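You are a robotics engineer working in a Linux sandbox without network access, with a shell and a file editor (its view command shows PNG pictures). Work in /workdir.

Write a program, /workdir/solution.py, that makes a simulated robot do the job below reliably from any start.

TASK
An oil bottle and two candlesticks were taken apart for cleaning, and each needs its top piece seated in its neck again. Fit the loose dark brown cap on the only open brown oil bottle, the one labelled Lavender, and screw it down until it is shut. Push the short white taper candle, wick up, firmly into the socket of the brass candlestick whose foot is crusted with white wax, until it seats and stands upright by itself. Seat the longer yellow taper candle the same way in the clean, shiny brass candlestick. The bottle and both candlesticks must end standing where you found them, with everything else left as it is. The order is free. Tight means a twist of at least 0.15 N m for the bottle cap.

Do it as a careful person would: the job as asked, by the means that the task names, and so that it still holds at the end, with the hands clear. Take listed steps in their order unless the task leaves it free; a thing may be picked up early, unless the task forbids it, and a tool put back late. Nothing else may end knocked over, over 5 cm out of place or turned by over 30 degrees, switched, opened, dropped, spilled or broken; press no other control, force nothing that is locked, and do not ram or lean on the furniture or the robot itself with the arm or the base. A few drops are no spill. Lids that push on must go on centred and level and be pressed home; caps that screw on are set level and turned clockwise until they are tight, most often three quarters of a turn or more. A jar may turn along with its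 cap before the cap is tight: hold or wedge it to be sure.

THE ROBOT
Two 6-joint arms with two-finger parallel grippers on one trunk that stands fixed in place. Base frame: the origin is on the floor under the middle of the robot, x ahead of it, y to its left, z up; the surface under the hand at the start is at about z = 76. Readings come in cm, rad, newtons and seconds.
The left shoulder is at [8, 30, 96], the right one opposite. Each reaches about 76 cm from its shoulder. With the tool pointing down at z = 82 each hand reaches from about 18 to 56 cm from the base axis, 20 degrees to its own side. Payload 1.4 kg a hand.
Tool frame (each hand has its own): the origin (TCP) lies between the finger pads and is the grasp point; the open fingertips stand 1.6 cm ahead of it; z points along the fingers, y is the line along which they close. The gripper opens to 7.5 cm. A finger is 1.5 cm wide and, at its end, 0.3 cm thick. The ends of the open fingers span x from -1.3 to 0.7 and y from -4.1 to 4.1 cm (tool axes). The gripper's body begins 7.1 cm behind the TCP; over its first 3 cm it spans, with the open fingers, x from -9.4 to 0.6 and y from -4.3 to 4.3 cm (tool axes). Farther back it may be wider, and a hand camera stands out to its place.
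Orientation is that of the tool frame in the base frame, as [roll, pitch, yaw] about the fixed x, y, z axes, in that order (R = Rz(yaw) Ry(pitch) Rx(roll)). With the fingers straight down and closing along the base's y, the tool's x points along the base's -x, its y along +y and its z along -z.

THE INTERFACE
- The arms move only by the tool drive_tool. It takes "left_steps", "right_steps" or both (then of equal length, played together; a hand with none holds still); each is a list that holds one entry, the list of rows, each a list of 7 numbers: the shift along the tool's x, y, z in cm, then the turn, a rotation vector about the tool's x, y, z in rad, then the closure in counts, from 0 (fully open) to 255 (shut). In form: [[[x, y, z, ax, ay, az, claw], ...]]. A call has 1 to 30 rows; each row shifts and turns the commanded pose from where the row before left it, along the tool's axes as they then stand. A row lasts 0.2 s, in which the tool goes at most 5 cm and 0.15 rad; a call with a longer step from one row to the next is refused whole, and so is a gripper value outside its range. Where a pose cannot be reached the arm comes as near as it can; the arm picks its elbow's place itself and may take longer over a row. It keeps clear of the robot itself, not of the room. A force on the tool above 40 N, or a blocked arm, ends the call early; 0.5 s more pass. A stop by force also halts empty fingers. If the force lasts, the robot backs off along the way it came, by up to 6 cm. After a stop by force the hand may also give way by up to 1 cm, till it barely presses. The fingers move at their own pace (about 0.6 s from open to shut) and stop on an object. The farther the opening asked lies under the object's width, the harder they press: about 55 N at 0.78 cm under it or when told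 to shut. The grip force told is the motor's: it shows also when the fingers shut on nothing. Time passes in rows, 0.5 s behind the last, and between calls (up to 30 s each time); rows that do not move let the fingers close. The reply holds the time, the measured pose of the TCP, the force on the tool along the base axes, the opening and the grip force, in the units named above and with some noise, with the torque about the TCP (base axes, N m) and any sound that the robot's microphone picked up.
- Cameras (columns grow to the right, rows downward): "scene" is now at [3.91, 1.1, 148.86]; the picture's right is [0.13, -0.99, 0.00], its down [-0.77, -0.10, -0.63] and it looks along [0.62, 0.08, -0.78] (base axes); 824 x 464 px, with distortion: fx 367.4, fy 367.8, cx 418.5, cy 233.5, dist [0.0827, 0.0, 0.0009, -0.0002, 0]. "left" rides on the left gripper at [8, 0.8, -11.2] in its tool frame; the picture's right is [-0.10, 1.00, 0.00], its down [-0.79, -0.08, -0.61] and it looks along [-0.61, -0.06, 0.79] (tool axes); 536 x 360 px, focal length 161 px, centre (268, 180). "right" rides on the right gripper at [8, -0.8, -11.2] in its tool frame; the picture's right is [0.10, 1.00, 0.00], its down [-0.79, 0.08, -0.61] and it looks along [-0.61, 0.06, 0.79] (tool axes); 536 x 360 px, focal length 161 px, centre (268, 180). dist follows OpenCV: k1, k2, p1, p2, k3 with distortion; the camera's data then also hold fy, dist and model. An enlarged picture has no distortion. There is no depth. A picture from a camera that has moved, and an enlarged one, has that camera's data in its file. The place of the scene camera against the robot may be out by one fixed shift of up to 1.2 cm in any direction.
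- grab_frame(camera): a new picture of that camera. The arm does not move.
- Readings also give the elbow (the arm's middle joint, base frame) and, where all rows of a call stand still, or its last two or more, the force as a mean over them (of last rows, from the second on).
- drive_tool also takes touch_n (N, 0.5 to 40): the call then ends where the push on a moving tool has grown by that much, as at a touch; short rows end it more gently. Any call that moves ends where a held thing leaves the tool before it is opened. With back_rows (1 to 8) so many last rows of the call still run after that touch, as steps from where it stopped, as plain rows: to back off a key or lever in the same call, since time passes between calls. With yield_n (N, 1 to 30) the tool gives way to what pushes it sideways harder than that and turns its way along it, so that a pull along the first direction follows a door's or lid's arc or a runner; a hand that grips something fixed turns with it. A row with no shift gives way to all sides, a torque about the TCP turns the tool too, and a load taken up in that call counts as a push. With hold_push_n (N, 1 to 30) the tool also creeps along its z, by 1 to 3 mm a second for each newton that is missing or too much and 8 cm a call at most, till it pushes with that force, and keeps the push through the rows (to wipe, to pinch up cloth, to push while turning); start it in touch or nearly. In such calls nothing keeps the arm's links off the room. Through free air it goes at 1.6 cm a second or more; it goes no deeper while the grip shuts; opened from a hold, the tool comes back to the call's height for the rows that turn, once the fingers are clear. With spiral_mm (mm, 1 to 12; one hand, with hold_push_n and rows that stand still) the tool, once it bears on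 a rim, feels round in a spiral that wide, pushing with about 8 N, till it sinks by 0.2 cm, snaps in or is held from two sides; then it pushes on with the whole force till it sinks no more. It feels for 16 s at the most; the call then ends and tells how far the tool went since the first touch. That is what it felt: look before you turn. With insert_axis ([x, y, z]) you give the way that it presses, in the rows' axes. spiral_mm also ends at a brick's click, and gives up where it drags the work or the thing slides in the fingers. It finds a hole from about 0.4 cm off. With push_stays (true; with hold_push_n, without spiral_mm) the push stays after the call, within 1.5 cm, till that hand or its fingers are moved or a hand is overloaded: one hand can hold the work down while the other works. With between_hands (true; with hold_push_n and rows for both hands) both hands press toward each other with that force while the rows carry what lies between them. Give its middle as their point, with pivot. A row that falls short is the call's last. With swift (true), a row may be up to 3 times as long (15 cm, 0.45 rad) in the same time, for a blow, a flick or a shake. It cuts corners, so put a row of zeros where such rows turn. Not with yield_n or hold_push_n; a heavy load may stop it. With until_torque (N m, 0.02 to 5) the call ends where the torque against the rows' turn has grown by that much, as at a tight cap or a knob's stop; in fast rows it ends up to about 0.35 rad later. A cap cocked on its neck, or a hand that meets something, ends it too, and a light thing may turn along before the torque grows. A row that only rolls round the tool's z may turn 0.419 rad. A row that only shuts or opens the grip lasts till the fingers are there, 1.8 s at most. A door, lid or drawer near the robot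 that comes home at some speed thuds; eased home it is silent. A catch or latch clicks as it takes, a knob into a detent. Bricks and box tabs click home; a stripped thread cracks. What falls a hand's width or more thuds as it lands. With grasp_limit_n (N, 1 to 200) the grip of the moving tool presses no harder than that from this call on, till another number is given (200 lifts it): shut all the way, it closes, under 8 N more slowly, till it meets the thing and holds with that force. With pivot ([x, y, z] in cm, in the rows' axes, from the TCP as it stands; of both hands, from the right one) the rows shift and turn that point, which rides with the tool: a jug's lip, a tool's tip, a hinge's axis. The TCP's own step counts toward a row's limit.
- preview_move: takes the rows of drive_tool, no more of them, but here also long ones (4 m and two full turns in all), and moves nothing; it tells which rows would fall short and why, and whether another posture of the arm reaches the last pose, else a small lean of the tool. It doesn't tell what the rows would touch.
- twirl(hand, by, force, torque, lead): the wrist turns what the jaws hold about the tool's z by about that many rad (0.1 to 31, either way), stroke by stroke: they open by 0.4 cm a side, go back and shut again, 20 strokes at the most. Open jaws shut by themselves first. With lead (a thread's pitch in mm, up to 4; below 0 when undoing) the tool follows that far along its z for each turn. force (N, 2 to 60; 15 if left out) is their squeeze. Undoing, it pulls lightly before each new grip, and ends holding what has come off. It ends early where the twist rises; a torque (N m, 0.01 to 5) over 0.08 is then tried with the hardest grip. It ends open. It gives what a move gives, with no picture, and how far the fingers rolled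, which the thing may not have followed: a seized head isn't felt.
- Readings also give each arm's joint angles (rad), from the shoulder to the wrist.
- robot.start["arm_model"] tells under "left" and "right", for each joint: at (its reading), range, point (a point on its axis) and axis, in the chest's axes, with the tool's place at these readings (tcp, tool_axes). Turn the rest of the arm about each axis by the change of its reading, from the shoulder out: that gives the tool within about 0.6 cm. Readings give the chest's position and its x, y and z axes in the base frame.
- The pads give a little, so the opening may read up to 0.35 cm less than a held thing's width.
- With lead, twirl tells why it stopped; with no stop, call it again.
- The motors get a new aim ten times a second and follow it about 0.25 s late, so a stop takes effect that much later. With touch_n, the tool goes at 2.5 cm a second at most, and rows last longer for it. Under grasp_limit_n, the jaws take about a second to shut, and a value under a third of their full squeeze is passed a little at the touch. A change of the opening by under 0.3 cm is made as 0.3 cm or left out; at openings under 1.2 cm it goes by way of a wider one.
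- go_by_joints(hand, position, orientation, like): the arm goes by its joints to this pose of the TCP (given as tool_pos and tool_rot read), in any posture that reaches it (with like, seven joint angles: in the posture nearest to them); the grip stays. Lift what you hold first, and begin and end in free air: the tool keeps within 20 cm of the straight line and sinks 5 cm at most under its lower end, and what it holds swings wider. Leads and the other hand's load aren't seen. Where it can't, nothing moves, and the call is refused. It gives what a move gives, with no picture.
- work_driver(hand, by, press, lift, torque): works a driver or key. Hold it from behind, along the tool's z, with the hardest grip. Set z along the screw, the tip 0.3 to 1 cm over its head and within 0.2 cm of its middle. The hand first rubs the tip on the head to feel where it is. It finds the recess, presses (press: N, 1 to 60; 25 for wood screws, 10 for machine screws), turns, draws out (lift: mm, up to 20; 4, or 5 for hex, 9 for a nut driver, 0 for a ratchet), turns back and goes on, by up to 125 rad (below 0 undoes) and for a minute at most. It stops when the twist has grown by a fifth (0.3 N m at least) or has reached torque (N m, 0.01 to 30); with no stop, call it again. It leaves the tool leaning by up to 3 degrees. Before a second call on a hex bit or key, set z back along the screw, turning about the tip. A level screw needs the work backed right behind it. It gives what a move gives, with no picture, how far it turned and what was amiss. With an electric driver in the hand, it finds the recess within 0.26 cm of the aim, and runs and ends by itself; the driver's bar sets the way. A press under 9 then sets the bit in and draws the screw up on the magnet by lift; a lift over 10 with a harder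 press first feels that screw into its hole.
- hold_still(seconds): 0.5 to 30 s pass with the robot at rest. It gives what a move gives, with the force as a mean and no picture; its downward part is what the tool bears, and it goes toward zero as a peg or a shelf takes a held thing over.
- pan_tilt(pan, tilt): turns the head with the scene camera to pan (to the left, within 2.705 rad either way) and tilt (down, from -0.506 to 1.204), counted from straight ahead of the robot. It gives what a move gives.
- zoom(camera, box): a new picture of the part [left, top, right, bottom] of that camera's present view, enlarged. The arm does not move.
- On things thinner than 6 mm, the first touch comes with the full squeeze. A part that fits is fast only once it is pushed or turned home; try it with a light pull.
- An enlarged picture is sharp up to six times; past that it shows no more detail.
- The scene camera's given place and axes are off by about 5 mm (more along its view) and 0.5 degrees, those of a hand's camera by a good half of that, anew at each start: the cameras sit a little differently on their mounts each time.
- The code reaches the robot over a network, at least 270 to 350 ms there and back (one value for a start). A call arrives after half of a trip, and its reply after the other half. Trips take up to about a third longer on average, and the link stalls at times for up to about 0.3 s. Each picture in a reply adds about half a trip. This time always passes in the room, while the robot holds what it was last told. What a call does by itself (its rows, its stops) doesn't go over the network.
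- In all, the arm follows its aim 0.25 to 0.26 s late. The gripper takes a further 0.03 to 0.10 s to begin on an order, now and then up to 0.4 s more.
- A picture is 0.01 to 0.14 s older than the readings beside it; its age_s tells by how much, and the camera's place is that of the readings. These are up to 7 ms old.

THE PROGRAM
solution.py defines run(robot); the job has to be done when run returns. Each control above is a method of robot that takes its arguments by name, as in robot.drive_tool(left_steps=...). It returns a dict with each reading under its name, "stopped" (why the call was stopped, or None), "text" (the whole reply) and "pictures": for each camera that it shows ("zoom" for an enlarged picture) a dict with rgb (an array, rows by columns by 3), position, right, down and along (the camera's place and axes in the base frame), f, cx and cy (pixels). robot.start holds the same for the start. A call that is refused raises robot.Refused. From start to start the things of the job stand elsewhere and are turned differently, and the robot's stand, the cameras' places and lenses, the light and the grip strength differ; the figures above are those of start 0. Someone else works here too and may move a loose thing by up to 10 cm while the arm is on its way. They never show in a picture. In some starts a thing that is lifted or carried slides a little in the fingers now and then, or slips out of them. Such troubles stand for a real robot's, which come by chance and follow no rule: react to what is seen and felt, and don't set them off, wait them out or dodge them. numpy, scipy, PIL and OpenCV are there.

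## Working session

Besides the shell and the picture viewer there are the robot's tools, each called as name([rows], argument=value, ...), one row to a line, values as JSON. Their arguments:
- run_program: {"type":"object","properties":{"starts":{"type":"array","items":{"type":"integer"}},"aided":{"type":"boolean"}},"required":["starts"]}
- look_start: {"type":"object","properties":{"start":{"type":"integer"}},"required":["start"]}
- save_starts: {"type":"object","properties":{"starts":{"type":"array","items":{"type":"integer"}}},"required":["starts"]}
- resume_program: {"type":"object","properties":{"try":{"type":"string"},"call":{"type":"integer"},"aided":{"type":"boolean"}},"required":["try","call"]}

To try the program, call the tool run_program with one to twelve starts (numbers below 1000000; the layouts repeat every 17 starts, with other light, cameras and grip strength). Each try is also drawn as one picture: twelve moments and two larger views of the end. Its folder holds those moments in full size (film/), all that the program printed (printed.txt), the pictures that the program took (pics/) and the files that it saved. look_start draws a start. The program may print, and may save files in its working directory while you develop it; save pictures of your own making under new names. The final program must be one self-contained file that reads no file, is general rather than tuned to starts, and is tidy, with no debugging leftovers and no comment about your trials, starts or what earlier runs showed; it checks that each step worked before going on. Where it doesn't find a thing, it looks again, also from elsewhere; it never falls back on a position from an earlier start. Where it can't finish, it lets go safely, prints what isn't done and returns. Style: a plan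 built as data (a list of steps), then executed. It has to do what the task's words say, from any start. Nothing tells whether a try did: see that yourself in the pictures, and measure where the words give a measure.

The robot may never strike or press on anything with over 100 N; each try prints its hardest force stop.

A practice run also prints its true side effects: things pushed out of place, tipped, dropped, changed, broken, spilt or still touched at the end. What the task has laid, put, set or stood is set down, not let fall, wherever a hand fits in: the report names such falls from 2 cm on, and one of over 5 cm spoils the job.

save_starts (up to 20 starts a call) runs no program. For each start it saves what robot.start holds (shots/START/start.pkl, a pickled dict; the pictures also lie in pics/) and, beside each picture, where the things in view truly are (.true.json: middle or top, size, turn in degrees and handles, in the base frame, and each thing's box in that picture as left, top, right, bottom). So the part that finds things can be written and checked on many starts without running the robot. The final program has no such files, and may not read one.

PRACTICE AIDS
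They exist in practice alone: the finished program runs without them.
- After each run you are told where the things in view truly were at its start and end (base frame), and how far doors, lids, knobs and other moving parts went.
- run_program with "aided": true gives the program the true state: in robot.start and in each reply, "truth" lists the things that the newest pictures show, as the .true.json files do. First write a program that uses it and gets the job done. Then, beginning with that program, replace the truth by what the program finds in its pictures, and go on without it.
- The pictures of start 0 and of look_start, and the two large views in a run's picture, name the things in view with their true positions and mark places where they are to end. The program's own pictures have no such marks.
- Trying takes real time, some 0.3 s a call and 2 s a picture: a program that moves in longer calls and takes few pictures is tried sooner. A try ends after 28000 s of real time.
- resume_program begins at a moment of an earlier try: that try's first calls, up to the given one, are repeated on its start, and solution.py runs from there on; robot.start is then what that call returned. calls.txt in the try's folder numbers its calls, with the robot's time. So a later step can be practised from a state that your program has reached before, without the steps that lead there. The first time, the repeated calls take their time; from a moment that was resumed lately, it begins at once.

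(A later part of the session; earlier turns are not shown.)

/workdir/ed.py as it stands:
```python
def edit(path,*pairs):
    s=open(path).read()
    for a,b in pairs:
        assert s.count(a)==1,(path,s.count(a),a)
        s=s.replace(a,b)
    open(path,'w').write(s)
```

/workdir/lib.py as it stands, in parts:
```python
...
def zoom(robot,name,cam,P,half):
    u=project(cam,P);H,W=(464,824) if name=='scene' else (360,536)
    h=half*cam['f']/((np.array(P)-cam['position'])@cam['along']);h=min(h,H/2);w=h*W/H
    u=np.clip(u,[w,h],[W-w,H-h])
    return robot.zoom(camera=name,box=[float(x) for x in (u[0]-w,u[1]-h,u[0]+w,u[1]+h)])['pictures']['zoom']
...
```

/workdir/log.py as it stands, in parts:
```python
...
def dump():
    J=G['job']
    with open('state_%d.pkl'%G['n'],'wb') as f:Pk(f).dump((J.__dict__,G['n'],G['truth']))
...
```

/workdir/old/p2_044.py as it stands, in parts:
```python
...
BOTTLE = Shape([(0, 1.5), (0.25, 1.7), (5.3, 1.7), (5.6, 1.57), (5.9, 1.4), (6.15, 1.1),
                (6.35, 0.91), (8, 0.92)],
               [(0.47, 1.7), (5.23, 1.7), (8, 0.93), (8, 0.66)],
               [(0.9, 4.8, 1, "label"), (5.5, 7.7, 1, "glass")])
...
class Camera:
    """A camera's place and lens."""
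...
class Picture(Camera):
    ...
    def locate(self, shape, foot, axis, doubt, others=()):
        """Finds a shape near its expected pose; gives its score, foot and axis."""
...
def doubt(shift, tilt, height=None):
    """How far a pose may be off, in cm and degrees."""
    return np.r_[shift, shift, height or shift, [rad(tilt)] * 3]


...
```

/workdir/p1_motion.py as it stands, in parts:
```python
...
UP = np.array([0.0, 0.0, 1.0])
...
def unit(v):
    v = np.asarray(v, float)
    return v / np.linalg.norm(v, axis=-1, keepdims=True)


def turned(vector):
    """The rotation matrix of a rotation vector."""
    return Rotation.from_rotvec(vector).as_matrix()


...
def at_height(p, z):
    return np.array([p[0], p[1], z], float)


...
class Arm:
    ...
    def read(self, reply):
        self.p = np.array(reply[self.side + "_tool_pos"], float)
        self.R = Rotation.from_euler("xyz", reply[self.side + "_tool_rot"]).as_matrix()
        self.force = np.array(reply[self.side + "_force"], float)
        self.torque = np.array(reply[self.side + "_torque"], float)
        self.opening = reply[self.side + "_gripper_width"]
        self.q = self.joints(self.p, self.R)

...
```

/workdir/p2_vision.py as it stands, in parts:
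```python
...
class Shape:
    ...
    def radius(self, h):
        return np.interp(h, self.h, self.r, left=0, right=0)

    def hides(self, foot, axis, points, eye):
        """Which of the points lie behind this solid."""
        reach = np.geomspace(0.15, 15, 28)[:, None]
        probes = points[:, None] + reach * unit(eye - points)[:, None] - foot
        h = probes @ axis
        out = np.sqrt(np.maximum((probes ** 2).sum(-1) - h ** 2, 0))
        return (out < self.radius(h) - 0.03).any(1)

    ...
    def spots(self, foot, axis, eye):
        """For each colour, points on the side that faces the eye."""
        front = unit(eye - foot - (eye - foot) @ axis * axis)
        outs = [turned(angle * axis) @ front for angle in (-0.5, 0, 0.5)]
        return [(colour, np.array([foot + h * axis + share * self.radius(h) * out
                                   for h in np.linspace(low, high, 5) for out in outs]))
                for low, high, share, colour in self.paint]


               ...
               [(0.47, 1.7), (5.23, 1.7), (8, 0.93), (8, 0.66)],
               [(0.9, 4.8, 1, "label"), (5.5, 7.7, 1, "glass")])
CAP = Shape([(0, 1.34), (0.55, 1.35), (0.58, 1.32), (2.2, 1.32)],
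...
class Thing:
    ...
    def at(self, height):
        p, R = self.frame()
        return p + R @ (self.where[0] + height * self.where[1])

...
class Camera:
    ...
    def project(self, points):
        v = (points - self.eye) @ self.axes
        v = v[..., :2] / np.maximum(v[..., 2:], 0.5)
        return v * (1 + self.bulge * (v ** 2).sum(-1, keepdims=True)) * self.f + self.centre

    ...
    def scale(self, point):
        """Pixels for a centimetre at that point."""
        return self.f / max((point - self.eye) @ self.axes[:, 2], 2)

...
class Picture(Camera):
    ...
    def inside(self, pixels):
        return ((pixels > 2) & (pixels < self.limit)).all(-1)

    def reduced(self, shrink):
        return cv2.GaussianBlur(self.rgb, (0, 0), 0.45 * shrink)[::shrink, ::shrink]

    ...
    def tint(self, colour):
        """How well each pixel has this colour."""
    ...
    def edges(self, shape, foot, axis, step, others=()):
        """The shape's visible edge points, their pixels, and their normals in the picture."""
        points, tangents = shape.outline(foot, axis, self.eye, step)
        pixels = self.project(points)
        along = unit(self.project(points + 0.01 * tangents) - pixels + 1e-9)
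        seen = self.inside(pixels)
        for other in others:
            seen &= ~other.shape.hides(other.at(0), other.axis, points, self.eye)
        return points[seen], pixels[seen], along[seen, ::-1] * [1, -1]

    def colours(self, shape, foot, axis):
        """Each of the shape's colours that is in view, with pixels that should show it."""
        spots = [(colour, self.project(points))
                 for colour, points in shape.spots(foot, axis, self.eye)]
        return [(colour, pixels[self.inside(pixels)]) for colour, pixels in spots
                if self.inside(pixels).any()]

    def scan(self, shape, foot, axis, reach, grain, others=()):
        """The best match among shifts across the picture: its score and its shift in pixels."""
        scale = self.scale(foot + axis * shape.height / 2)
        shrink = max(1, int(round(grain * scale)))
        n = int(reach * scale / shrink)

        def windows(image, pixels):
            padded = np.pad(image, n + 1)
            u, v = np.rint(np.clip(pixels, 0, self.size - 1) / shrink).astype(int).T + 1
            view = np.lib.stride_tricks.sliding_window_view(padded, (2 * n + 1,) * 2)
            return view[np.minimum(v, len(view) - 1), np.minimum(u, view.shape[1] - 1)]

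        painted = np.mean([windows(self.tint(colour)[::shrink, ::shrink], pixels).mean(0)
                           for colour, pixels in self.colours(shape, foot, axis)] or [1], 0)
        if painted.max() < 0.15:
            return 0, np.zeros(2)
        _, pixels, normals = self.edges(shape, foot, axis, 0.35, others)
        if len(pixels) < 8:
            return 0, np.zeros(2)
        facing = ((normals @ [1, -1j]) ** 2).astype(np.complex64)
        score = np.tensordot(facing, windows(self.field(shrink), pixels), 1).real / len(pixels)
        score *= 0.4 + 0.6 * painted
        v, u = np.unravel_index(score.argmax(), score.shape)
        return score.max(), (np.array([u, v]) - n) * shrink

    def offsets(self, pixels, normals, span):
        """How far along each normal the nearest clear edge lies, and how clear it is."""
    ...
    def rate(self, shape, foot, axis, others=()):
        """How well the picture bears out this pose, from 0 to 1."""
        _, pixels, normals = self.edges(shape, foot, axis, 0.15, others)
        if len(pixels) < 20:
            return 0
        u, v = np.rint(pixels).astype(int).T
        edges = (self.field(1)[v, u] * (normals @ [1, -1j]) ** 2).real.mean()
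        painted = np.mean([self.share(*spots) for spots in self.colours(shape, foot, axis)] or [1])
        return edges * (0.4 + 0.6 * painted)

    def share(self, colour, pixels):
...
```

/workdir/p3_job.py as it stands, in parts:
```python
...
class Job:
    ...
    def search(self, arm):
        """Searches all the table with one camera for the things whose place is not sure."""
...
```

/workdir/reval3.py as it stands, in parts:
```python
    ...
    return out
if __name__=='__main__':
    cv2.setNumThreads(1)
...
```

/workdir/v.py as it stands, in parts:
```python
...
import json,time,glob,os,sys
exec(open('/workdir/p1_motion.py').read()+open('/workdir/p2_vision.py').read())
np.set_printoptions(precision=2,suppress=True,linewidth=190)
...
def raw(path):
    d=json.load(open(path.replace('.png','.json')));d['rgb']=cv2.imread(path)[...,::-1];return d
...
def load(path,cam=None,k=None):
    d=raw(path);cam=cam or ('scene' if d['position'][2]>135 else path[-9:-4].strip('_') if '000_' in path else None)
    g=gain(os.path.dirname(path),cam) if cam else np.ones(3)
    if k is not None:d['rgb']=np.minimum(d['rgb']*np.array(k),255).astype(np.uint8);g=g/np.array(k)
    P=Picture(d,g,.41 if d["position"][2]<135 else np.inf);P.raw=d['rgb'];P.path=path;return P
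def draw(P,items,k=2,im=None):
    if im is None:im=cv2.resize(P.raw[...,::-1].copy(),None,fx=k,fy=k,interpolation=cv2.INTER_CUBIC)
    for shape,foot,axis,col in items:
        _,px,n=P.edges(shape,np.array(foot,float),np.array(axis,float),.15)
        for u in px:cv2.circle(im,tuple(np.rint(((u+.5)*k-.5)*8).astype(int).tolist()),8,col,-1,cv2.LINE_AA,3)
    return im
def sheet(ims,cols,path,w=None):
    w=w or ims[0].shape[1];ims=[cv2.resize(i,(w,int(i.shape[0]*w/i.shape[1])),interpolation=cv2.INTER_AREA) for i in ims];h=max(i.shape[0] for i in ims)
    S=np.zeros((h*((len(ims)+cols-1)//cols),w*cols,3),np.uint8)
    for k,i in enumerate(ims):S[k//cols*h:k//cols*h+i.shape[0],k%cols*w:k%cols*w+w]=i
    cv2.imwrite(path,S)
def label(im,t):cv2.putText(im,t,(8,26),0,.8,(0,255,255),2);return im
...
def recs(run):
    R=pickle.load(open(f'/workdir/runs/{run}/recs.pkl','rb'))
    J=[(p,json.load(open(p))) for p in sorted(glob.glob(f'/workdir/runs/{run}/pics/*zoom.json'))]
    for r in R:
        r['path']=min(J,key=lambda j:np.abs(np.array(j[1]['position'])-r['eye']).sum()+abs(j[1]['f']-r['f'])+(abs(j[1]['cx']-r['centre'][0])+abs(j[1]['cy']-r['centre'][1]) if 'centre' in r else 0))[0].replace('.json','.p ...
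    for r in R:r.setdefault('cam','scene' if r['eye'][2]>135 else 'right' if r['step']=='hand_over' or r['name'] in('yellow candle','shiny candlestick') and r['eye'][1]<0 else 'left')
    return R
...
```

View /workdir/view/a.png

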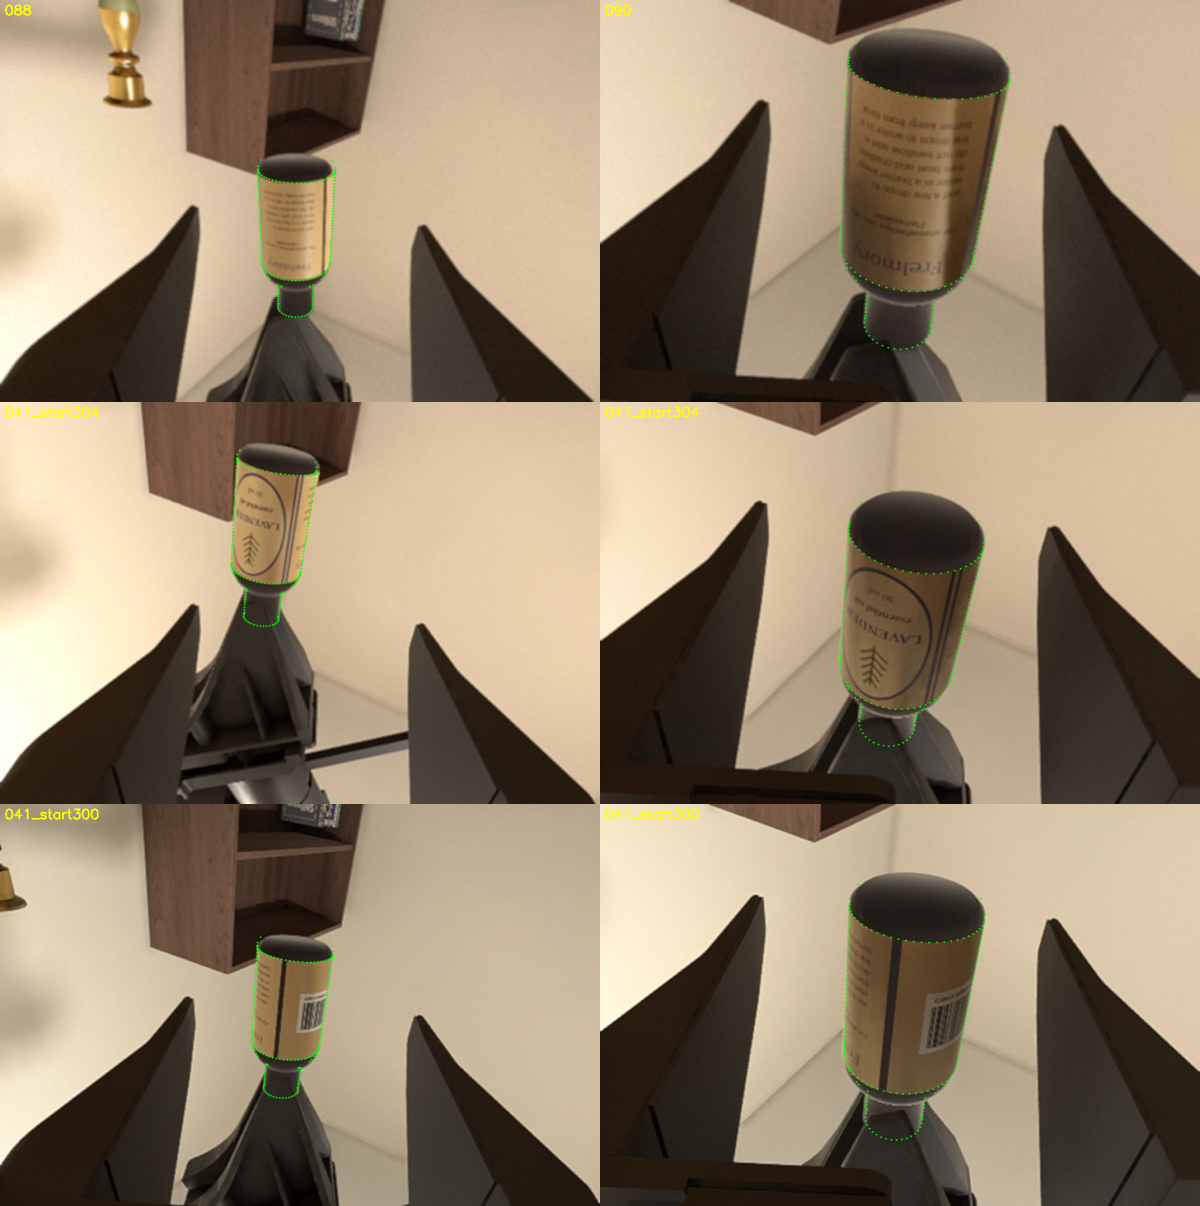

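```bash
cd /workdir && cat > t15.py <<'E'
from v import *
OLD={};exec(open('p1_motion.py').read()+open('old/p2_044.py').read(),OLD);old=OLD['Picture'].locate
d='runs/045_start830007/pics/'
c0=Camera(raw(d+'000_right.png'));p0=np.array([39.79,-30.01,88.43]);R0=Rotation.from_euler('xyz',[3.136,0.003,-3.14]).as_matrix()
def tcp(P):
    R=P.axes@(R0.T@c0.axes).T;return P.eye-R@((c0.eye-p0)@R0),R
P=load(d+'088_zoom.png','right');p,R=tcp(P);rng=np.random.default_rng(0);out=[]
print(p+7.5*R[:,2]-1.5*UP)
for k in range(20):
    ax=unit(UP+rng.normal(0,.015,3));foot=np.array([35.4,16.4,88])+rng.normal(0,.4,3)
    s,f,a=P.locate(BOTTLE,foot,ax,doubt(2.4,4));s1,f1,a1=old(P,BOTTLE,foot,ax,doubt(2.4,4));print(foot,'new',round(s,2),f,np.degrees(a[:2]),'old',round(s1,2),f1);out.append((s,f,a))
s,f,a=min(out,key=lambda o:o[0]);s2,f2,a2=max(out,key=lambda o:o[0])
cv2.imwrite('view/h.png',draw(P,[(BOTTLE,f,a,(0,0,255)),(BOTTLE,f2,a2,(0,255,0))],2)[200:650,330:730])
E
python3 t15.py
```

```text
[35.2  15.22 87.82]
[35.44 16.19 88.14] new 0.71 [36.15 16.32 90.49] [-5.94  0.87] old 0.72 [36.15 16.32 90.49]
[34.89 16.15 88.02] new 0.71 [36.07 16.24 90.73] [-4.9   2.74] old 0.72 [36.07 16.24 90.73]
[35.11 16.18 87.87] new 0.71 [35.33 15.02 89.12] [-6.01 -0.18] old 0.72 [36.13 16.32 90.79]
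[35.95 16.13 88.14] new 0.72 [36.09 16.27 90.75] [-5.03  2.66] old 0.73 [36.09 16.27 90.75]
[35.03 16.22 88.09] new 0.7 [36.09 16.26 90.75] [-5.01  2.6 ] old 0.72 [36.09 16.26 90.75]
[35.62 16.49 88.14] new 0.7 [36.12 16.31 90.78] [-5.31  2.41] old 0.71 [36.12 16.31 90.78]
[36.   15.9  88.61] new 0.7 [36.11 16.3  90.77] [-5.25  2.43] old 0.71 [36.11 16.3  90.77]
[35.27 16.98 88.78] new 0.72 [36.09 16.27 90.75] [-4.94  2.68] old 0.73 [36.09 16.27 90.75]
[34.92 16.4  88.26] new 0.71 [36.06 16.23 90.73] [-4.79  2.83] old 0.72 [36.06 16.23 90.73]
[35.68 15.93 87.74] new 0.69 [36.16 16.33 90.5 ] [-6.25  0.65] old 0.71 [36.16 16.33 90.5 ]
[35.2  16.53 87.9 ] new 0.7 [36.11 16.31 90.78] [-5.29  2.26] old 0.71 [36.11 16.31 90.78]
[34.52 16.42 88.27] new 0.71 [36.07 16.23 90.73] [-4.84  2.8 ] old 0.72 [36.07 16.23 90.73]
[34.87 16.14 88.37] new 0.7 [36.09 16.28 90.75] [-5.05  2.5 ] old 0.71 [36.09 16.28 90.75]
[35.15 16.25 87.56] new 0.71 [36.09 16.25 90.74] [-5.06  2.8 ] old 0.72 [36.09 16.25 90.74]
[35.92 16.1  88.68] new 0.7 [36.12 16.3  90.77] [-5.3   2.53] old 0.71 [36.12 16.3  90.77]
[35.11 16.5  88.41] new 0.71 [36.1  16.27 90.76] [-5.15  2.67] old 0.72 [36.1  16.27 90.76]
[34.84 16.6  88.4 ] new 0.7 [36.11 16.29 90.77] [-5.19  2.41] old 0.71 [36.11 16.3  90.77]
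[34.89 16.11 88.25] new 0.7 [36.11 16.3  90.77] [-5.26  2.28] old 0.72 [36.11 16.3  90.77]
[35.44 16.37 88.08] new 0.72 [36.13 16.32 90.79] [-5.52  2.4 ] old 0.73 [36.13 16.32 90.79]
[35.69 16.74 88.47] new 0.71 [36.11 16.3  90.77] [-5.14  2.42] old 0.71 [36.11 16.3  90.77]
```

```bash
cd /workdir && cat >> t15.py <<'E'
A=draw(P,[(BOTTLE,np.array([36.11,16.3,90.77]),unit([-.091,.042,1]),(0,0,255))],3)[380:900,620:980]
B=draw(P,[(BOTTLE,np.array([35.33,15.02,89.12]),unit([-.105,0,1]),(0,255,0))],3)[380:900,620:980]
C=draw(P,[],3)[380:900,620:980]
cv2.imwrite('view/h.png',np.hstack([A,B,C]))
E
sed -i 's/range(20)/range(1)/' t15.py; python3 t15.py
```

```text
[35.2  15.22 87.82]
[35.44 16.19 88.14] new 0.71 [36.15 16.32 90.49] [-5.94  0.87] old 0.72 [36.15 16.32 90.49]
```

View /workdir/view/h.png

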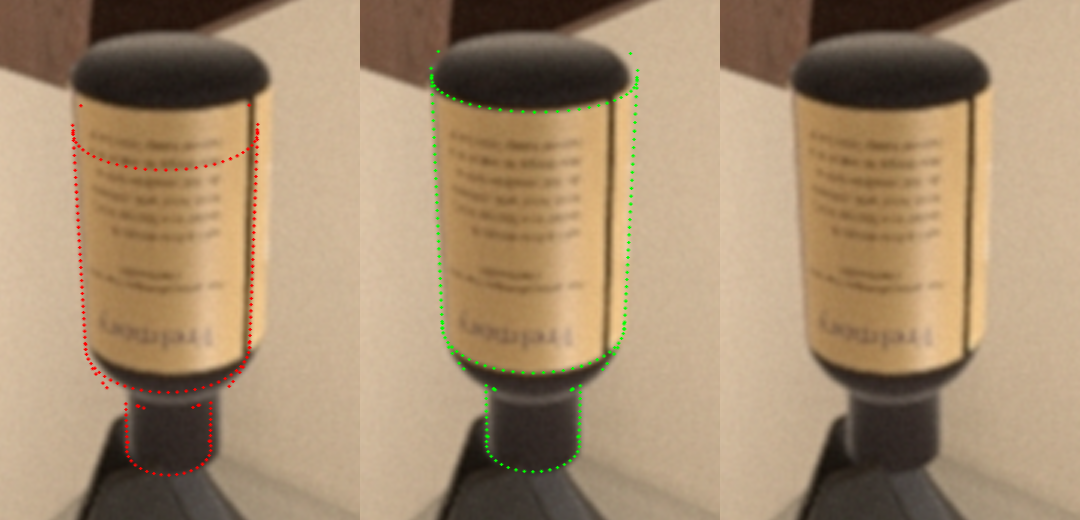

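```bash
cd /workdir && cat > t16.py <<'E'
from v import *
d='runs/045_start830007/pics/'
c0=Camera(raw(d+'000_left.png'));p0=np.array([39.76,30.07,88.46]);R0=Rotation.from_euler('xyz',[-3.134,0.002,-3.142]).as_matrix()
def tcp(P):
    R=P.axes@(R0.T@c0.axes).T;return P.eye-R@((c0.eye-p0)@R0),R
ims=[]
for n,back in (('024',6),('026',0),('049',6),('051',0),('075',6),('077',0)):
    P=load(d+n+'_zoom.png','left');p,R=tcp(P)
    s,f,a=P.locate(BOTTLE,p+back*R[:,2]-7.9*UP,UP,doubt(2.4,4) if back>1 else doubt(1,4));print(n,p,R[:,2],round(s,2),f,np.degrees(a[:2]),'tcp over foot %.2f'%((p-f)@a),(f+7.9*a-p)@R)
    ims.append(label(draw(P,[(BOTTLE,f,a,(0,255,0))]),n))
for run in ('041_start304','041_start300'):
  for r in [r for r in recs(run) if r['step']=='lift_bottle' and r['cam']!='scene'][-1:]:
    P=load(r['path'],r['cam']);s,f,a=r['out'];ims.append(label(draw(P,[(BOTTLE,f,a,(0,255,0))]),run));print(run,r['foot'],f,np.degrees(a[:2]))
sheet(ims,2,'view/a.png',700)
E
python3 t16.py; ls runs/045_start830007/ ; grep -n "lift_bottle\|search" runs/041_start300/printed.txt | head
```

```text
024 [49.02  6.48 88.22] [ 0.34 -0.2  -0.92] 0.65 [50.23  5.96 74.82] [ 5.4  -1.79] tcp over foot 13.20 [0.31 0.35 5.9 ]
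026 [50.85  5.58 81.83] [ 0.27 -0.18 -0.95] 0.68 [50.74  5.76 75.36] [ 4.97 -1.18] tcp over foot 6.46 [-0.93  0.25 -1.17]
049 [48.9   6.49 88.51] [ 0.35 -0.22 -0.91] 0.67 [49.65  6.15 75.2 ] [ 5.16 -1.23] tcp over foot 13.18 [0.84 0.38 5.59]
051 [50.47  5.9  82.26] [ 0.27 -0.19 -0.94] 0.71 [50.28  5.85 75.34] [ 5.01 -1.09] tcp over foot 6.91 [-0.83  0.03 -0.72]
075 [47.5   7.45 88.56] [ 0.36 -0.21 -0.91] 0.65 [48.16  7.18 75.06] [ 5.39 -1.34] tcp over foot 13.37 [1.02 0.38 5.73]
077 [48.93  6.92 82.09] [ 0.27 -0.19 -0.94] 0.73 [48.73  6.91 75.31] [ 5.08 -1.18] tcp over foot 6.78 [-0.85  0.04 -0.85]
calls.txt
film
film.png
pics
printed.txt
solution.py
2:-- lift_bottle call 4 t 6.6
3:-- search call 8 t 14.8
144:-- search call 179 t 367.1
```

View /workdir/view/a.png

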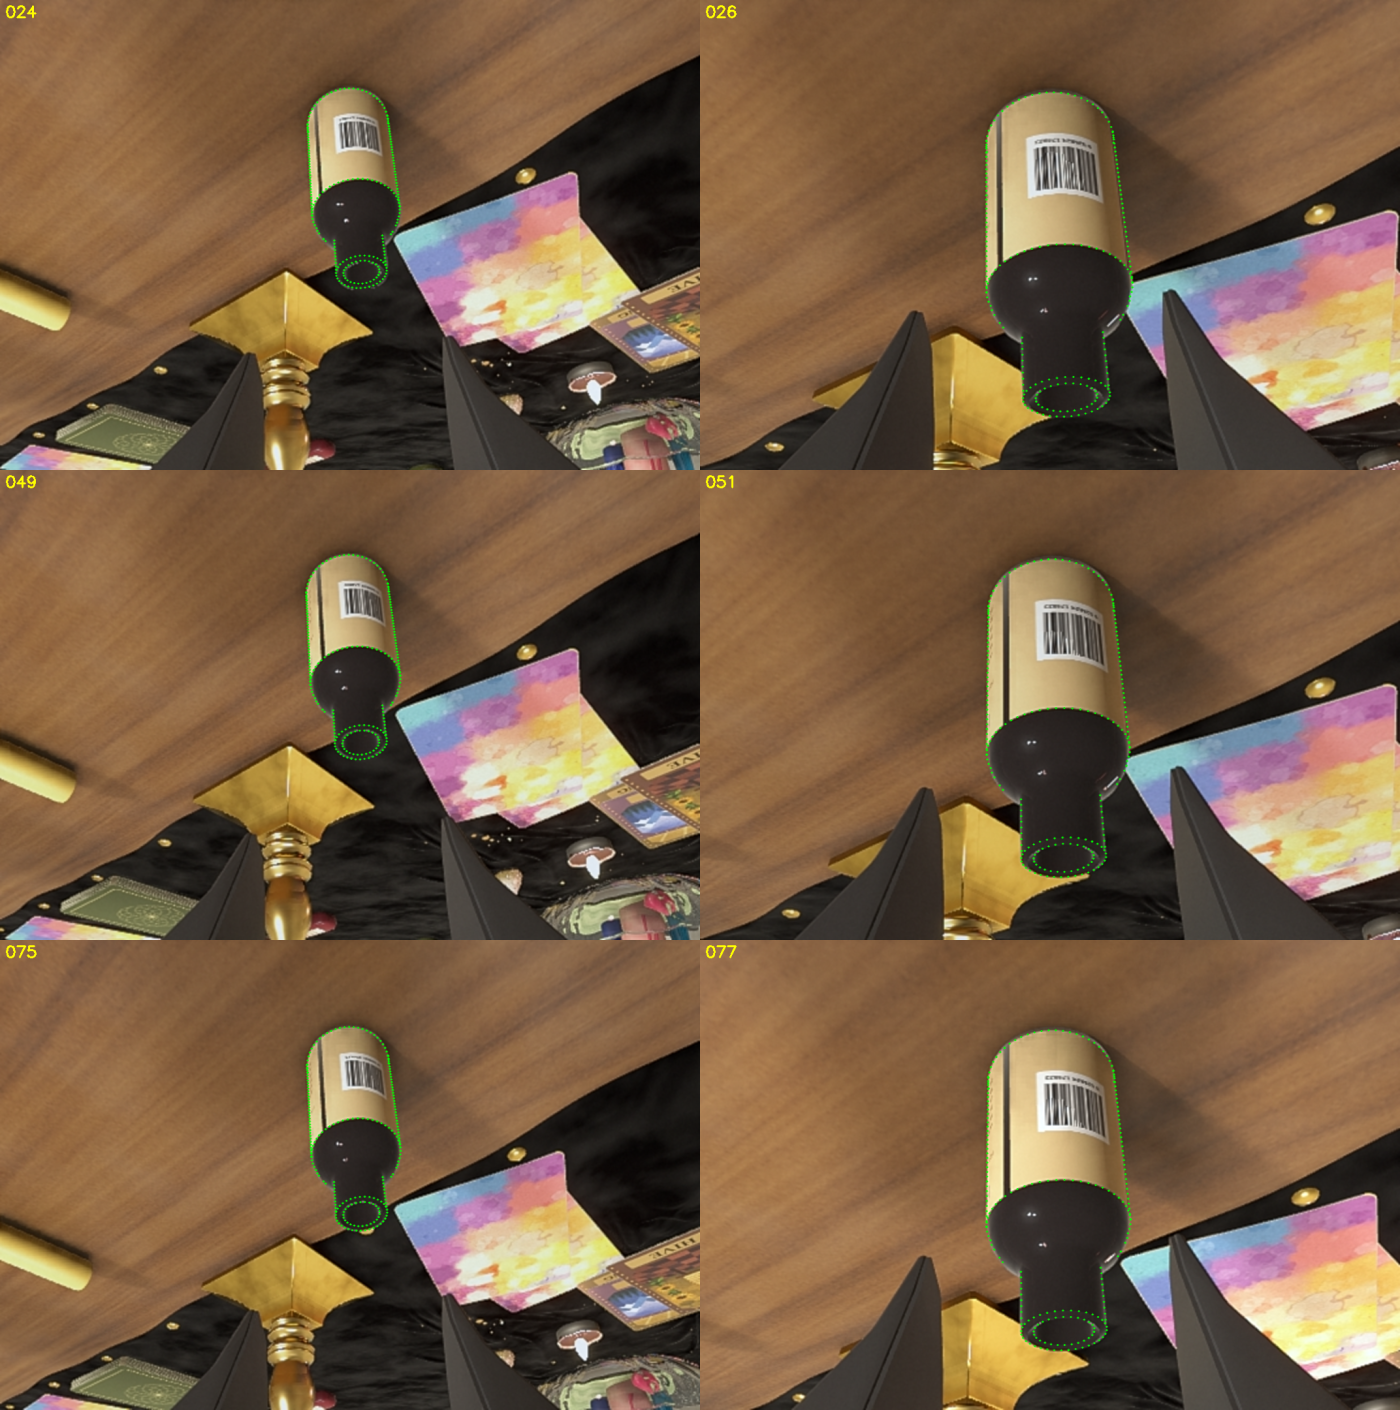

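```bash
cd /workdir && cat > t17.py <<'E'
from v import *
import re
for run in sorted(os.path.basename(p) for p in glob.glob('runs/038_*')+glob.glob('runs/041_*')):
    R=recs(run);T=open(f'runs/{run}/printed.txt').read()
    rs=[r for r in R if r['cam']!='scene' and r['name']=='oil bottle' and r['step'] in('lift_bottle','search')][:2]
    if len(rs)<2:continue
    g=re.search(r'grip (\w+) \[(.*?)\] (\S+)',T);p=np.array(g.group(2).split(),float)
    s,f,a=rs[1]['out'];d0=raw(f'runs/{run}/pics/000_{g.group(1)}.png')
    print(run,g.group(1),'1st->2nd',f-rs[0]['out'][1],'grip-target',p-f-7.9*a,'w',g.group(3),'slips',T.count('left the tool')+T.count('slipped'),np.array(d0['position']))
print(raw('runs/045_start830007/pics/000_left.png')['position'])
E
python3 t17.py; grep -c "left the tool" runs/04[345]_*/printed.txt | grep -v ":0"; grep -B1 -h "left the tool" runs/0[34]*/printed.txt | grep -v "^--$" | cut -c1-120 | tail -60
```

```text
038_start103 left 1st->2nd [0.1 0.2 0. ] grip-target [ 0.07  0.01 -0.19] w 1.81 slips 0 [31.81 30.81 99.68]
038_start104 left 1st->2nd [0.31 0.18 0.16] grip-target [ 0.47 -0.09  0.09] w 1.79 slips 2 [31.8  30.75 99.85]
038_start109 left 1st->2nd [-0.07 -0.08 -0.06] grip-target [-0.07 -0.04  0.27] w 1.8 slips 0 [31.68 30.67 99.67]
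038_start201 left 1st->2nd [0.03 0.2  0.03] grip-target [-0.26  0.23 -0.24] w 1.8 slips 0 [31.65 30.78 99.68]
038_start202 left 1st->2nd [ 0.19 -0.09 -0.12] grip-target [ 0.13  0.26 -0.08] w 1.81 slips 0 [ 31.84  30.82 100.16]
038_start205 left 1st->2nd [-0.02  0.13  0.  ] grip-target [-0.07  0.04  0.01] w 1.83 slips 2 [31.68 30.87 99.7 ]
038_start217 left 1st->2nd [-0.06 -0.04 -0.18] grip-target [ 0.2  -0.01 -0.  ] w 1.83 slips 0 [31.87 30.68 99.86]
038_start227 left 1st->2nd [ 0.15  0.07 -0.11] grip-target [ 0.23 -0.05  0.18] w 1.8 slips 0 [31.77 30.69 99.65]
038_start232 left 1st->2nd [0.09 0.07 0.12] grip-target [-0.23  0.23 -0.33] w 1.8 slips 0 [31.73 31.06 99.74]
038_start240 left 1st->2nd [0.32 0.12 0.21] grip-target [-0.16  0.26 -0.24] w 1.83 slips 2 [31.57 30.94 99.9 ]
038_start246 left 1st->2nd [0.13 0.07 0.01] grip-target [ 0.43 -0.29  0.4 ] w 1.82 slips 0 [31.7  30.85 99.75]
041_start244 left 1st->2nd [ 0.18  0.21 -0.06] grip-target [ 0.19 -0.14  0.12] w 1.8 slips 0 [31.74 31.1  99.74]
041_start300 left 1st->2nd [0.16 0.15 0.11] grip-target [ 0.03 -0.23 -0.11] w 1.82 slips 0 [31.63 31.08 99.73]
041_start301 left 1st->2nd [ 0.15  0.25 -0.  ] grip-target [0.08 0.03 0.15] w 1.76 slips 0 [31.8  31.08 99.81]
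041_start302 left 1st->2nd [-0.04  0.09 -0.09] grip-target [ 0.24 -0.3   0.07] w 1.81 slips 2 [31.61 30.93 99.72]
041_start303 left 1st->2nd [-0.11  0.14  0.06] grip-target [0.35 0.1  0.39] w 1.79 slips 0 [31.65 30.85 99.67]
041_start304 left 1st->2nd [ 0.19 -0.11 -0.2 ] grip-target [0.23 0.02 0.13] w 1.8 slips 0 [ 31.8   30.7  100.24]
041_start305 left 1st->2nd [ 0.51 -0.26  0.4 ] grip-target [ 0.43 -0.12  0.41] w 1.82 slips 2 [ 31.76  30.71 100.58]
041_start306 left 1st->2nd [ 0.02 -0.03 -0.01] grip-target [ 0.24 -0.05  0.3 ] w 1.82 slips 0 [31.78 30.57 99.67]
041_start307 left 1st->2nd [ 0.11  0.25 -0.  ] grip-target [ 0.22 -0.08  0.11] w 1.8 slips 4 [31.73 31.06 99.64]
041_start308 left 1st->2nd [0.3  0.17 0.23] grip-target [-0.14  0.2  -0.31] w 1.81 slips 0 [31.59 30.76 99.86]
041_start309 left 1st->2nd [-0.08  0.33  0.23] grip-target [-0.21  0.13 -0.3 ] w 1.84 slips 0 [31.71 30.99 99.63]
041_start310 left 1st->2nd [0.19 0.04 0.15] grip-target [ 0.1   0.13 -0.08] w 1.8 slips 0 [31.64 30.81 99.94]
[31.86, 30.89, 100.53]
runs/043_start5000/printed.txt:1
runs/043_start5005/printed.txt:1
runs/043_start5008/printed.txt:1
runs/044_start71006/printed.txt:1
runs/044_start71013/printed.txt:1
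runs/044_start71015/printed.txt:2
runs/045_start830006/printed.txt:1
runs/045_start830007/printed.txt:3
capping the oil bottle: the left arm was stopped: stopped in row 6 (left hand): the held thing left the tool; the comman
-- seat_candle call 188 t 371.6
   ! 189 stopped in row 18 (right hand): the held thing left the tool; the commanded pose is now the measured one []
seating the yellow candle: the right arm was stopped: stopped in row 18 (right hand): the held thing left the tool; the 
stopped in row 18 (right hand): the held thing left the tool; the commanded pose is now the measured one 375.9 ['time_s:
-- hand_over call 22 t 47.3
   ! 23 stopped in row 5 (left hand): the held thing left the tool; the comman [] [43.17 11.64 91.28] [ 26.36 -54.5   98
capping the oil bottle: the left arm was stopped: stopped in row 5 (left hand): the held thing left the tool; the comman
   grip right [ 39.29 -22.82  78.62] 1.85
   ! 208 stopped in row 5 (right hand): the held thing left the tool; the comma [] [26.44 54.7  97.96] [ 39.31 -22.75  8
seating the yellow candle: the right arm was stopped: stopped in row 5 (right hand): the held thing left the tool; the c
   grip left [48.18  0.17 84.45] 1.8
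   ! 22 stopped in row 6 (left hand): the held thing left the tool; the comman [] [48.12  0.14 87.51] [ 26.37 -54.51  98
capping the oil bottle: the left arm was stopped: stopped in row 6 (left hand): the held thing left the tool; the comman
   grip left [42.54 -7.72 84.24] 1.82
   ! 23 stopped in row 6 (left hand): the held thing left the tool; the comman [] [42.36 -7.61 86.86] [ 26.3  -54.53  98
capping the oil bottle: the left arm was stopped: stopped in row 6 (left hand): the held thing left the tool; the comman
   grip right [ 43.15 -19.28  78.11] 1.82
   ! 211 stopped in row 29 (right hand): the held thing left the tool; the comm [] [26.7  54.66 98.61] [ 36.95 -18.3   8
seating the yellow candle: the right arm was stopped: stopped in row 29 (right hand): the held thing left the tool; the 
-- seat_candle call 148 t 292.3
   ! 149 stopped in row 10 (left hand): the held thing left the tool; the comma [] [47.82 30.94 84.42] [ 26.83 -54.81  9
seating the white candle: the left arm was stopped: stopped in row 10 (left hand): the held thing left the tool; the com
   grip right [ 48.74 -20.9   78.08] 1.83
   ! 179 stopped in row 5 (right hand): the held thing left the tool; the comma [] [26.77 54.58 98.25] [ 48.8  -20.8   8
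seating the yellow candle: the right arm was stopped: stopped in row 5 (right hand): the held thing left the tool; the c
-- hand_over call 23 t 55.1
   ! 24 stopped in row 4 (left hand): the held thing left the tool; the comman [] [48.48  8.07 88.84] [ 26.34 -54.55  98
capping the oil bottle: the left arm was stopped: stopped in row 4 (left hand): the held thing left the tool; the comman
-- seat_candle call 149 t 308.1
   ! 150 stopped in row 13 (left hand): the held thing left the tool; the comma [] [51.86 26.89 89.8 ] [ 26.75 -54.72  9
seating the white candle: the left arm was stopped: stopped in row 13 (left hand): the held thing left the tool; the com
   grip left [51.82  5.47 83.49] 1.82
   ! 23 stopped in row 6 (left hand): the held thing left the tool; the comman [] [51.88  5.42 86.49] [ 26.18 -54.55  98
capping the oil bottle: the left arm was stopped: stopped in row 6 (left hand): the held thing left the tool; the comman
   grip left [50.91 30.05 77.69] 1.83
   ! 132 stopped in row 5 (left hand): the held thing left the tool; the comman [] [50.87 30.1  80.44] [ 26.63 -54.54  9
seating the white candle: the left arm was stopped: stopped in row 5 (left hand): the held thing left the tool; the comm
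seating the white candle: lay it ready
seating the white candle: the left arm was stopped: stopped in row 5 (left hand): the held thing left the tool; the comm
capping the oil bottle: lift the bottle
capping the oil bottle: the left arm was stopped: stopped in row 6 (left hand): the held thing left the tool; the comman
seating the yellow candle: seat it
seating the yellow candle: the right arm was stopped: stopped in row 4 (right hand): the held thing left the tool; the c
seating the yellow candle: lift it
seating the yellow candle: the right arm was stopped: stopped in row 5 (right hand): the held thing left the tool; the c
seating the yellow candle: seat it
seating the yellow candle: the right arm was stopped: stopped in row 12 (right hand): the held thing left the tool; the 
seating the white candle: seat it
seating the white candle: the left arm was stopped: stopped in row 6 (left hand): the held thing left the tool; the comm
seating the yellow candle: seat it
seating the yellow candle: the right arm was stopped: stopped in row 10 (right hand): the held thing left the tool; the 
seating the yellow candle: seat it
seating the yellow candle: the right arm was stopped: stopped in row 3 (right hand): the held thing left the tool; the c
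capping the oil bottle: lift the bottle
capping the oil bottle: the left arm was stopped: stopped in row 6 (left hand): the held thing left the tool; the comman
capping the oil bottle: hand it over
capping the oil bottle: the left arm was stopped: stopped in row 5 (left hand): the held thing left the tool; the comman
seating the yellow candle: seat it
seating the yellow candle: the right arm was stopped: stopped in row 8 (right hand): the held thing left the tool; the c
```

```bash
cd /workdir && cp p2_vision.py old/p2_045.py && cp p3_job.py old/p3_045.py
python3 - <<'E'
from ed import edit
edit('p2_vision.py',
('''    def colours(self, shape, foot, axis):
        """Each of the shape's colours that is in view, with pixels that should show it."""
        spots = [(colour, self.project(points))
                 for colour, points in shape.spots(foot, axis, self.eye)]
        return [(colour, pixels[self.inside(pixels)]) for colour, pixels in spots
                if self.inside(pixels).any()]
''','''    def colours(self, shape, foot, axis, others=()):
        """Each of the shape's colours that is in view, with pixels that should show it."""
        spots = [(colour, points[self.shows(points, others)])
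                 for colour, points in shape.spots(foot, axis, self.eye)]
        return [(colour, self.project(points)) for colour, points in spots if len(points)]
'''),
('''        seen = self.inside(pixels)
        for other in others:
            seen &= ~other.shape.hides(other.at(0), other.axis, points, self.eye)
        return points[seen]''','''        seen = self.shows(points, others)
        return points[seen]'''),
('''    def reduced(self, shrink):''','''    def shows(self, points, others):
        """Which of the points are in the picture and not behind these other things."""
        seen = self.inside(self.project(points))
        for other in others:
            seen &= ~other.shape.hides(other.at(0), other.axis, points, self.eye)
        return seen

    def reduced(self, shrink):'''),
('''        painted = np.mean([windows(self.tint(colour)[::shrink, ::shrink], pixels).mean(0)
                           for colour, pixels in self.colours(shape, foot, axis)] or [1], 0)
''','''        painted = np.mean([windows(self.tint(colour)[::shrink, ::shrink], pixels).mean(0)
                           for colour, pixels in self.colours(shape, foot, axis, others)] or [1], 0)
'''),
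('''        painted = np.mean([self.share(*spots) for spots in self.colours(shape, foot, axis)] or [1])
''','''        painted = np.mean([self.share(*spots)
                           for spots in self.colours(shape, foot, axis, others)] or [1])
'''),
('''        """For each colour, points on the side that faces the eye."""
        front = unit(eye - foot - (eye - foot) @ axis * axis)
        outs = [turned(angle * axis) @ front for angle in (-0.5, 0, 0.5)]
        return [(colour, np.array([foot + h * axis + share * self.radius(h) * out
                                   for h in np.linspace(low, high, 5) for out in outs]))
                for low, high, share, colour in self.paint]
''','''        """For each colour, points that the eye sees."""
        front = unit(eye - foot - (eye - foot) @ axis * axis)
        outs = [turned(angle * axis) @ front for angle in (-0.5, 0, 0.5)]
        spots = [(colour, np.array([foot + h * axis + share * self.radius(h) * out
                                    for h in np.linspace(low, high, 5) for out in outs]))
                 for low, high, share, colour in self.paint]
        return [(colour, points[~self.hides(foot, axis, points, eye)]) for colour, points in spots]
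'''),
('''[(0.9, 4.8, 1, "label"), (5.5, 7.7, 1, "glass")])''','''[(0, 0, 0.6, "glass"), (0.9, 4.8, 1, "label"), (5.5, 7.7, 1, "glass")])'''))
E
cat > ho.py <<'E'
# hand-over pictures of all runs
from v import *
def looks(pattern):
    out=[]
    for run in sorted(sum((glob.glob('runs/'+p) for p in pattern),[])):
        for p in sorted(glob.glob(run+'/pics/*zoom.json')):
            j=json.load(open(p));e=np.array(j['position'])
            if j['along'][2]>.35 and e[0]<36 and e[2]<90:
                if out and out[-1][0]==run and len(out[-1])==2 and int(p[-13:-10])-int(out[-1][1][-12:-9])<=3:out[-1].append(p.replace('.json','.png'))
                else:out.append([run,p.replace('.json','.png')])
    return [o for o in out if len(o)==3]
if __name__=='__main__':
    L=looks(['034_*','038_*','041_*','043_*','044_*','045_*']);print(len(L));pickle.dump(L,open('ho.pkl','wb'))
    print([(l[0][5:],np.round(raw(l[1])['position']).tolist()) for l in L[::8]])
E
python3 ho.py
```

```text
72
[('034_start101', [26.0, -1.0, 82.0]), ('034_start109', [26.0, -1.0, 82.0]), ('038_start202', [26.0, -1.0, 82.0]), ('041_start300', [26.0, -1.0, 82.0]), ('041_start308', [26.0, -1.0, 82.0]), ('043_start5005', [26.0, -1.0, 82.0]), ('044_start71007', [26.0, -1.0, 82.0]), ('044_start71014', [26.0, -1.0, 82.0]), ('045_start830004', [26.0, -0.0, 82.0])]
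```

```bash
cd /workdir && cat > t18.py <<'E'
from v import *
L=pickle.load(open('ho.pkl','rb'))[::4];views=[]
for run,a,b in L:
    P=load(b,'right');R=P.axes;s,f,ax=P.locate(BOTTLE,P.eye+np.array([5.6,9.7,7])-0*UP,UP,doubt(1.5,5));views.append((P,f,ax));print(run,round(s,2),f-P.eye,[(c,round(float(P.share(c,px)),2)) for c,px in P.colours(BOTTLE,f,ax)])
for h,r in ((0,1.5),(0,1.55),(0,1.6),(0,1.65),(0.05,1.6),(.05,1.65),(.1,1.62),(.1,1.68),(.15,1.68)):
    sh=copy(BOTTLE);sh.rings=[(h,r)];sh.sides=(0,0);o=[]
    for P,f,ax in views:
        pts,px,n=P.edges(sh,f,ax,.15);far=(pts-f)@unit(at_height(f-P.eye,0))>.3
        if far.sum()<3:continue
        off,c=P.offsets(px[far],n[far],4);o.append(np.median(off*np.sign(n[far]@unit(px[far].mean(0)-P.project(f+3*ax))))/P.scale(f))
    print(h,r,len(o),np.round(np.median(o),3),np.round(np.std(o),3),far.sum(),len(far))
E
python3 t18.py
```

```text
runs/034_start101 0.7 [ 5.12 11.02  6.59] [('glass', 1.0), ('label', 0.88), ('glass', 1.0)]
runs/034_start105 0.73 [ 5.66 10.55  6.03] [('glass', 1.0), ('label', 0.76), ('glass', 1.0)]
runs/034_start109 0.72 [ 4.85 10.    4.99] [('glass', 1.0), ('label', 0.84), ('glass', 1.0)]
runs/038_start103 0.74 [ 5.55 10.66  6.04] [('glass', 1.0), ('label', 0.92), ('glass', 0.89)]
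runs/038_start202 0.7 [ 5.84 11.23  6.08] [('glass', 1.0), ('label', 0.96), ('glass', 1.0)]
runs/038_start232 0.75 [ 5.14 10.72  6.61] [('glass', 1.0), ('label', 0.89), ('glass', 1.0)]
runs/041_start300 0.75 [ 5.41 10.95  6.64] [('glass', 1.0), ('label', 0.85), ('glass', 1.0)]
runs/041_start304 0.76 [ 5.53 10.87  6.15] [('glass', 1.0), ('label', 0.88), ('glass', 1.0)]
runs/041_start308 0.71 [ 6.17 11.03  6.4 ] [('glass', 1.0), ('label', 0.96), ('glass', 1.0)]
runs/043_start5001 0.74 [ 5.35 10.97  6.12] [('glass', 1.0), ('label', 0.91), ('glass', 1.0)]
runs/043_start5005 0.66 [ 5.05 10.94  6.49] [('glass', 1.0), ('label', 0.83), ('glass', 1.0)]
runs/043_start5009 0.69 [ 5.15 10.61  6.43] [('glass', 1.0), ('label', 0.89), ('glass', 1.0)]
runs/044_start71007 0.73 [ 5.86 10.89  6.16] [('glass', 1.0), ('label', 0.99), ('glass', 0.96)]
runs/044_start71010 0.71 [ 5.86 10.85  6.16] [('glass', 1.0), ('label', 0.94), ('glass', 0.98)]
runs/044_start71014 0.67 [ 5.06 11.01  5.81] [('glass', 1.0), ('label', 0.74), ('glass', 0.98)]
runs/045_start830000 0.73 [ 5.53 11.1   6.16] [('glass', 1.0), ('label', 0.87), ('glass', 1.0)]
runs/045_start830004 0.73 [ 5.3  10.7   6.43] [('glass', 1.0), ('label', 0.89), ('glass', 1.0)]
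runs/045_start830008 0.73 [ 5.21 10.51  6.23] [('glass', 1.0), ('label', 0.84), ('glass', 1.0)]
0 1.5 18 -0.087 0.012 23 54
0 1.55 18 -0.109 0.01 24 55
0 1.6 18 -0.135 0.008 25 57
0 1.65 18 -0.147 0.038 26 59
0.05 1.6 18 -0.094 0.009 25 57
0.05 1.65 18 -0.117 0.007 26 59
0.1 1.62 18 -0.086 0.01 8 41
0.1 1.68 18 -0.101 0.023 18 51
0.15 1.68 18 -0.095 0.009 10 43
```

```bash
cd /workdir && cat > t19.py <<'E'
from v import *
from multiprocessing import Pool
OLD={};exec(open('p1_motion.py').read()+open('old/p2_045.py').read(),OLD)
def one(l):
    run,a,b=l;P2=load(b,'right');P=load(a,'right');d=raw(a);PO=OLD['Picture'](d,P.gain,.41);rng=np.random.default_rng(1)
    s,f,ax=P2.locate(BOTTLE,P2.eye+np.array([5.5,10.8,6.2]),UP,doubt(1.5,5));out=[]
    for k in range(5):
        foot=np.array([35.4,16.5,88])+rng.normal(0,.4,3);axis=unit(UP+rng.normal(0,.015,3))
        s1,f1,a1=PO.locate(OLD['BOTTLE'],foot,axis,doubt(2.4,4));s2,f2,a2=P.locate(BOTTLE,foot,axis,doubt(2.4,4))
        out.append((s1,np.linalg.norm(f1+1.5*a1-f-1.5*ax),s2,np.linalg.norm(f2+1.5*a2-f-1.5*ax)))
    return run,s,np.array(out)
if __name__=='__main__':
    cv2.setNumThreads(1)
    with Pool(2) as p:O=p.map(one,pickle.load(open('ho.pkl','rb')))
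    for run,s,o in O:
        if o[:,1].max()>1 or o[:,3].max()>1:print(run,round(s,2),'old',o[:,0],o[:,1],'new',o[:,2],o[:,3])
    A=np.vstack([o for _,_,o in O]);print(np.percentile(A,[0,10,50,90,100],axis=0))
E
time python3 t19.py
```

```text
Still running in the background as job /tmp/bash_jobs.1000/a2567d521d7a (pid 9561).
```

```bash
cat /tmp/bash_jobs.1000/a2567d521d7a/stdout /tmp/bash_jobs.1000/a2567d521d7a/stderr
```

```text
runs/041_start305 0.71 old [0.68 0.71 0.67 0.7  0.68] [0.28 0.35 1.52 0.37 0.3 ] new [0.68 0.71 0.71 0.71 0.68] [0.28 0.35 0.39 0.38 0.3 ]
runs/043_start5008 0.76 old [0.64 0.65 0.65 0.65 0.65] [0.3  0.3  0.31 0.32 0.31] new [0.65 0.61 0.65 0.65 0.65] [0.3  1.24 0.31 0.32 0.31]
runs/044_start71008 0.52 old [0.73 0.73 0.73 0.73 0.73] [1.1  1.13 1.17 1.16 1.16] new [0.73 0.73 0.72 0.73 0.73] [1.11 1.13 1.16 1.16 1.16]
runs/045_start830007 0.77 old [0.71 0.71 0.7  0.71 0.7 ] [1.76 1.95 1.93 1.94 0.57] new [0.68 0.69 0.7  0.7  0.7 ] [0.5  0.53 0.56 0.58 0.57]
[[0.5  0.06 0.52 0.06]
 [0.58 0.21 0.6  0.21]
 [0.65 0.36 0.66 0.36]
 [0.71 0.8  0.71 0.78]
 [0.77 1.95 0.77 1.24]]

real	10m29.977s
user	20m24.816s
sys	0m6.018s
```

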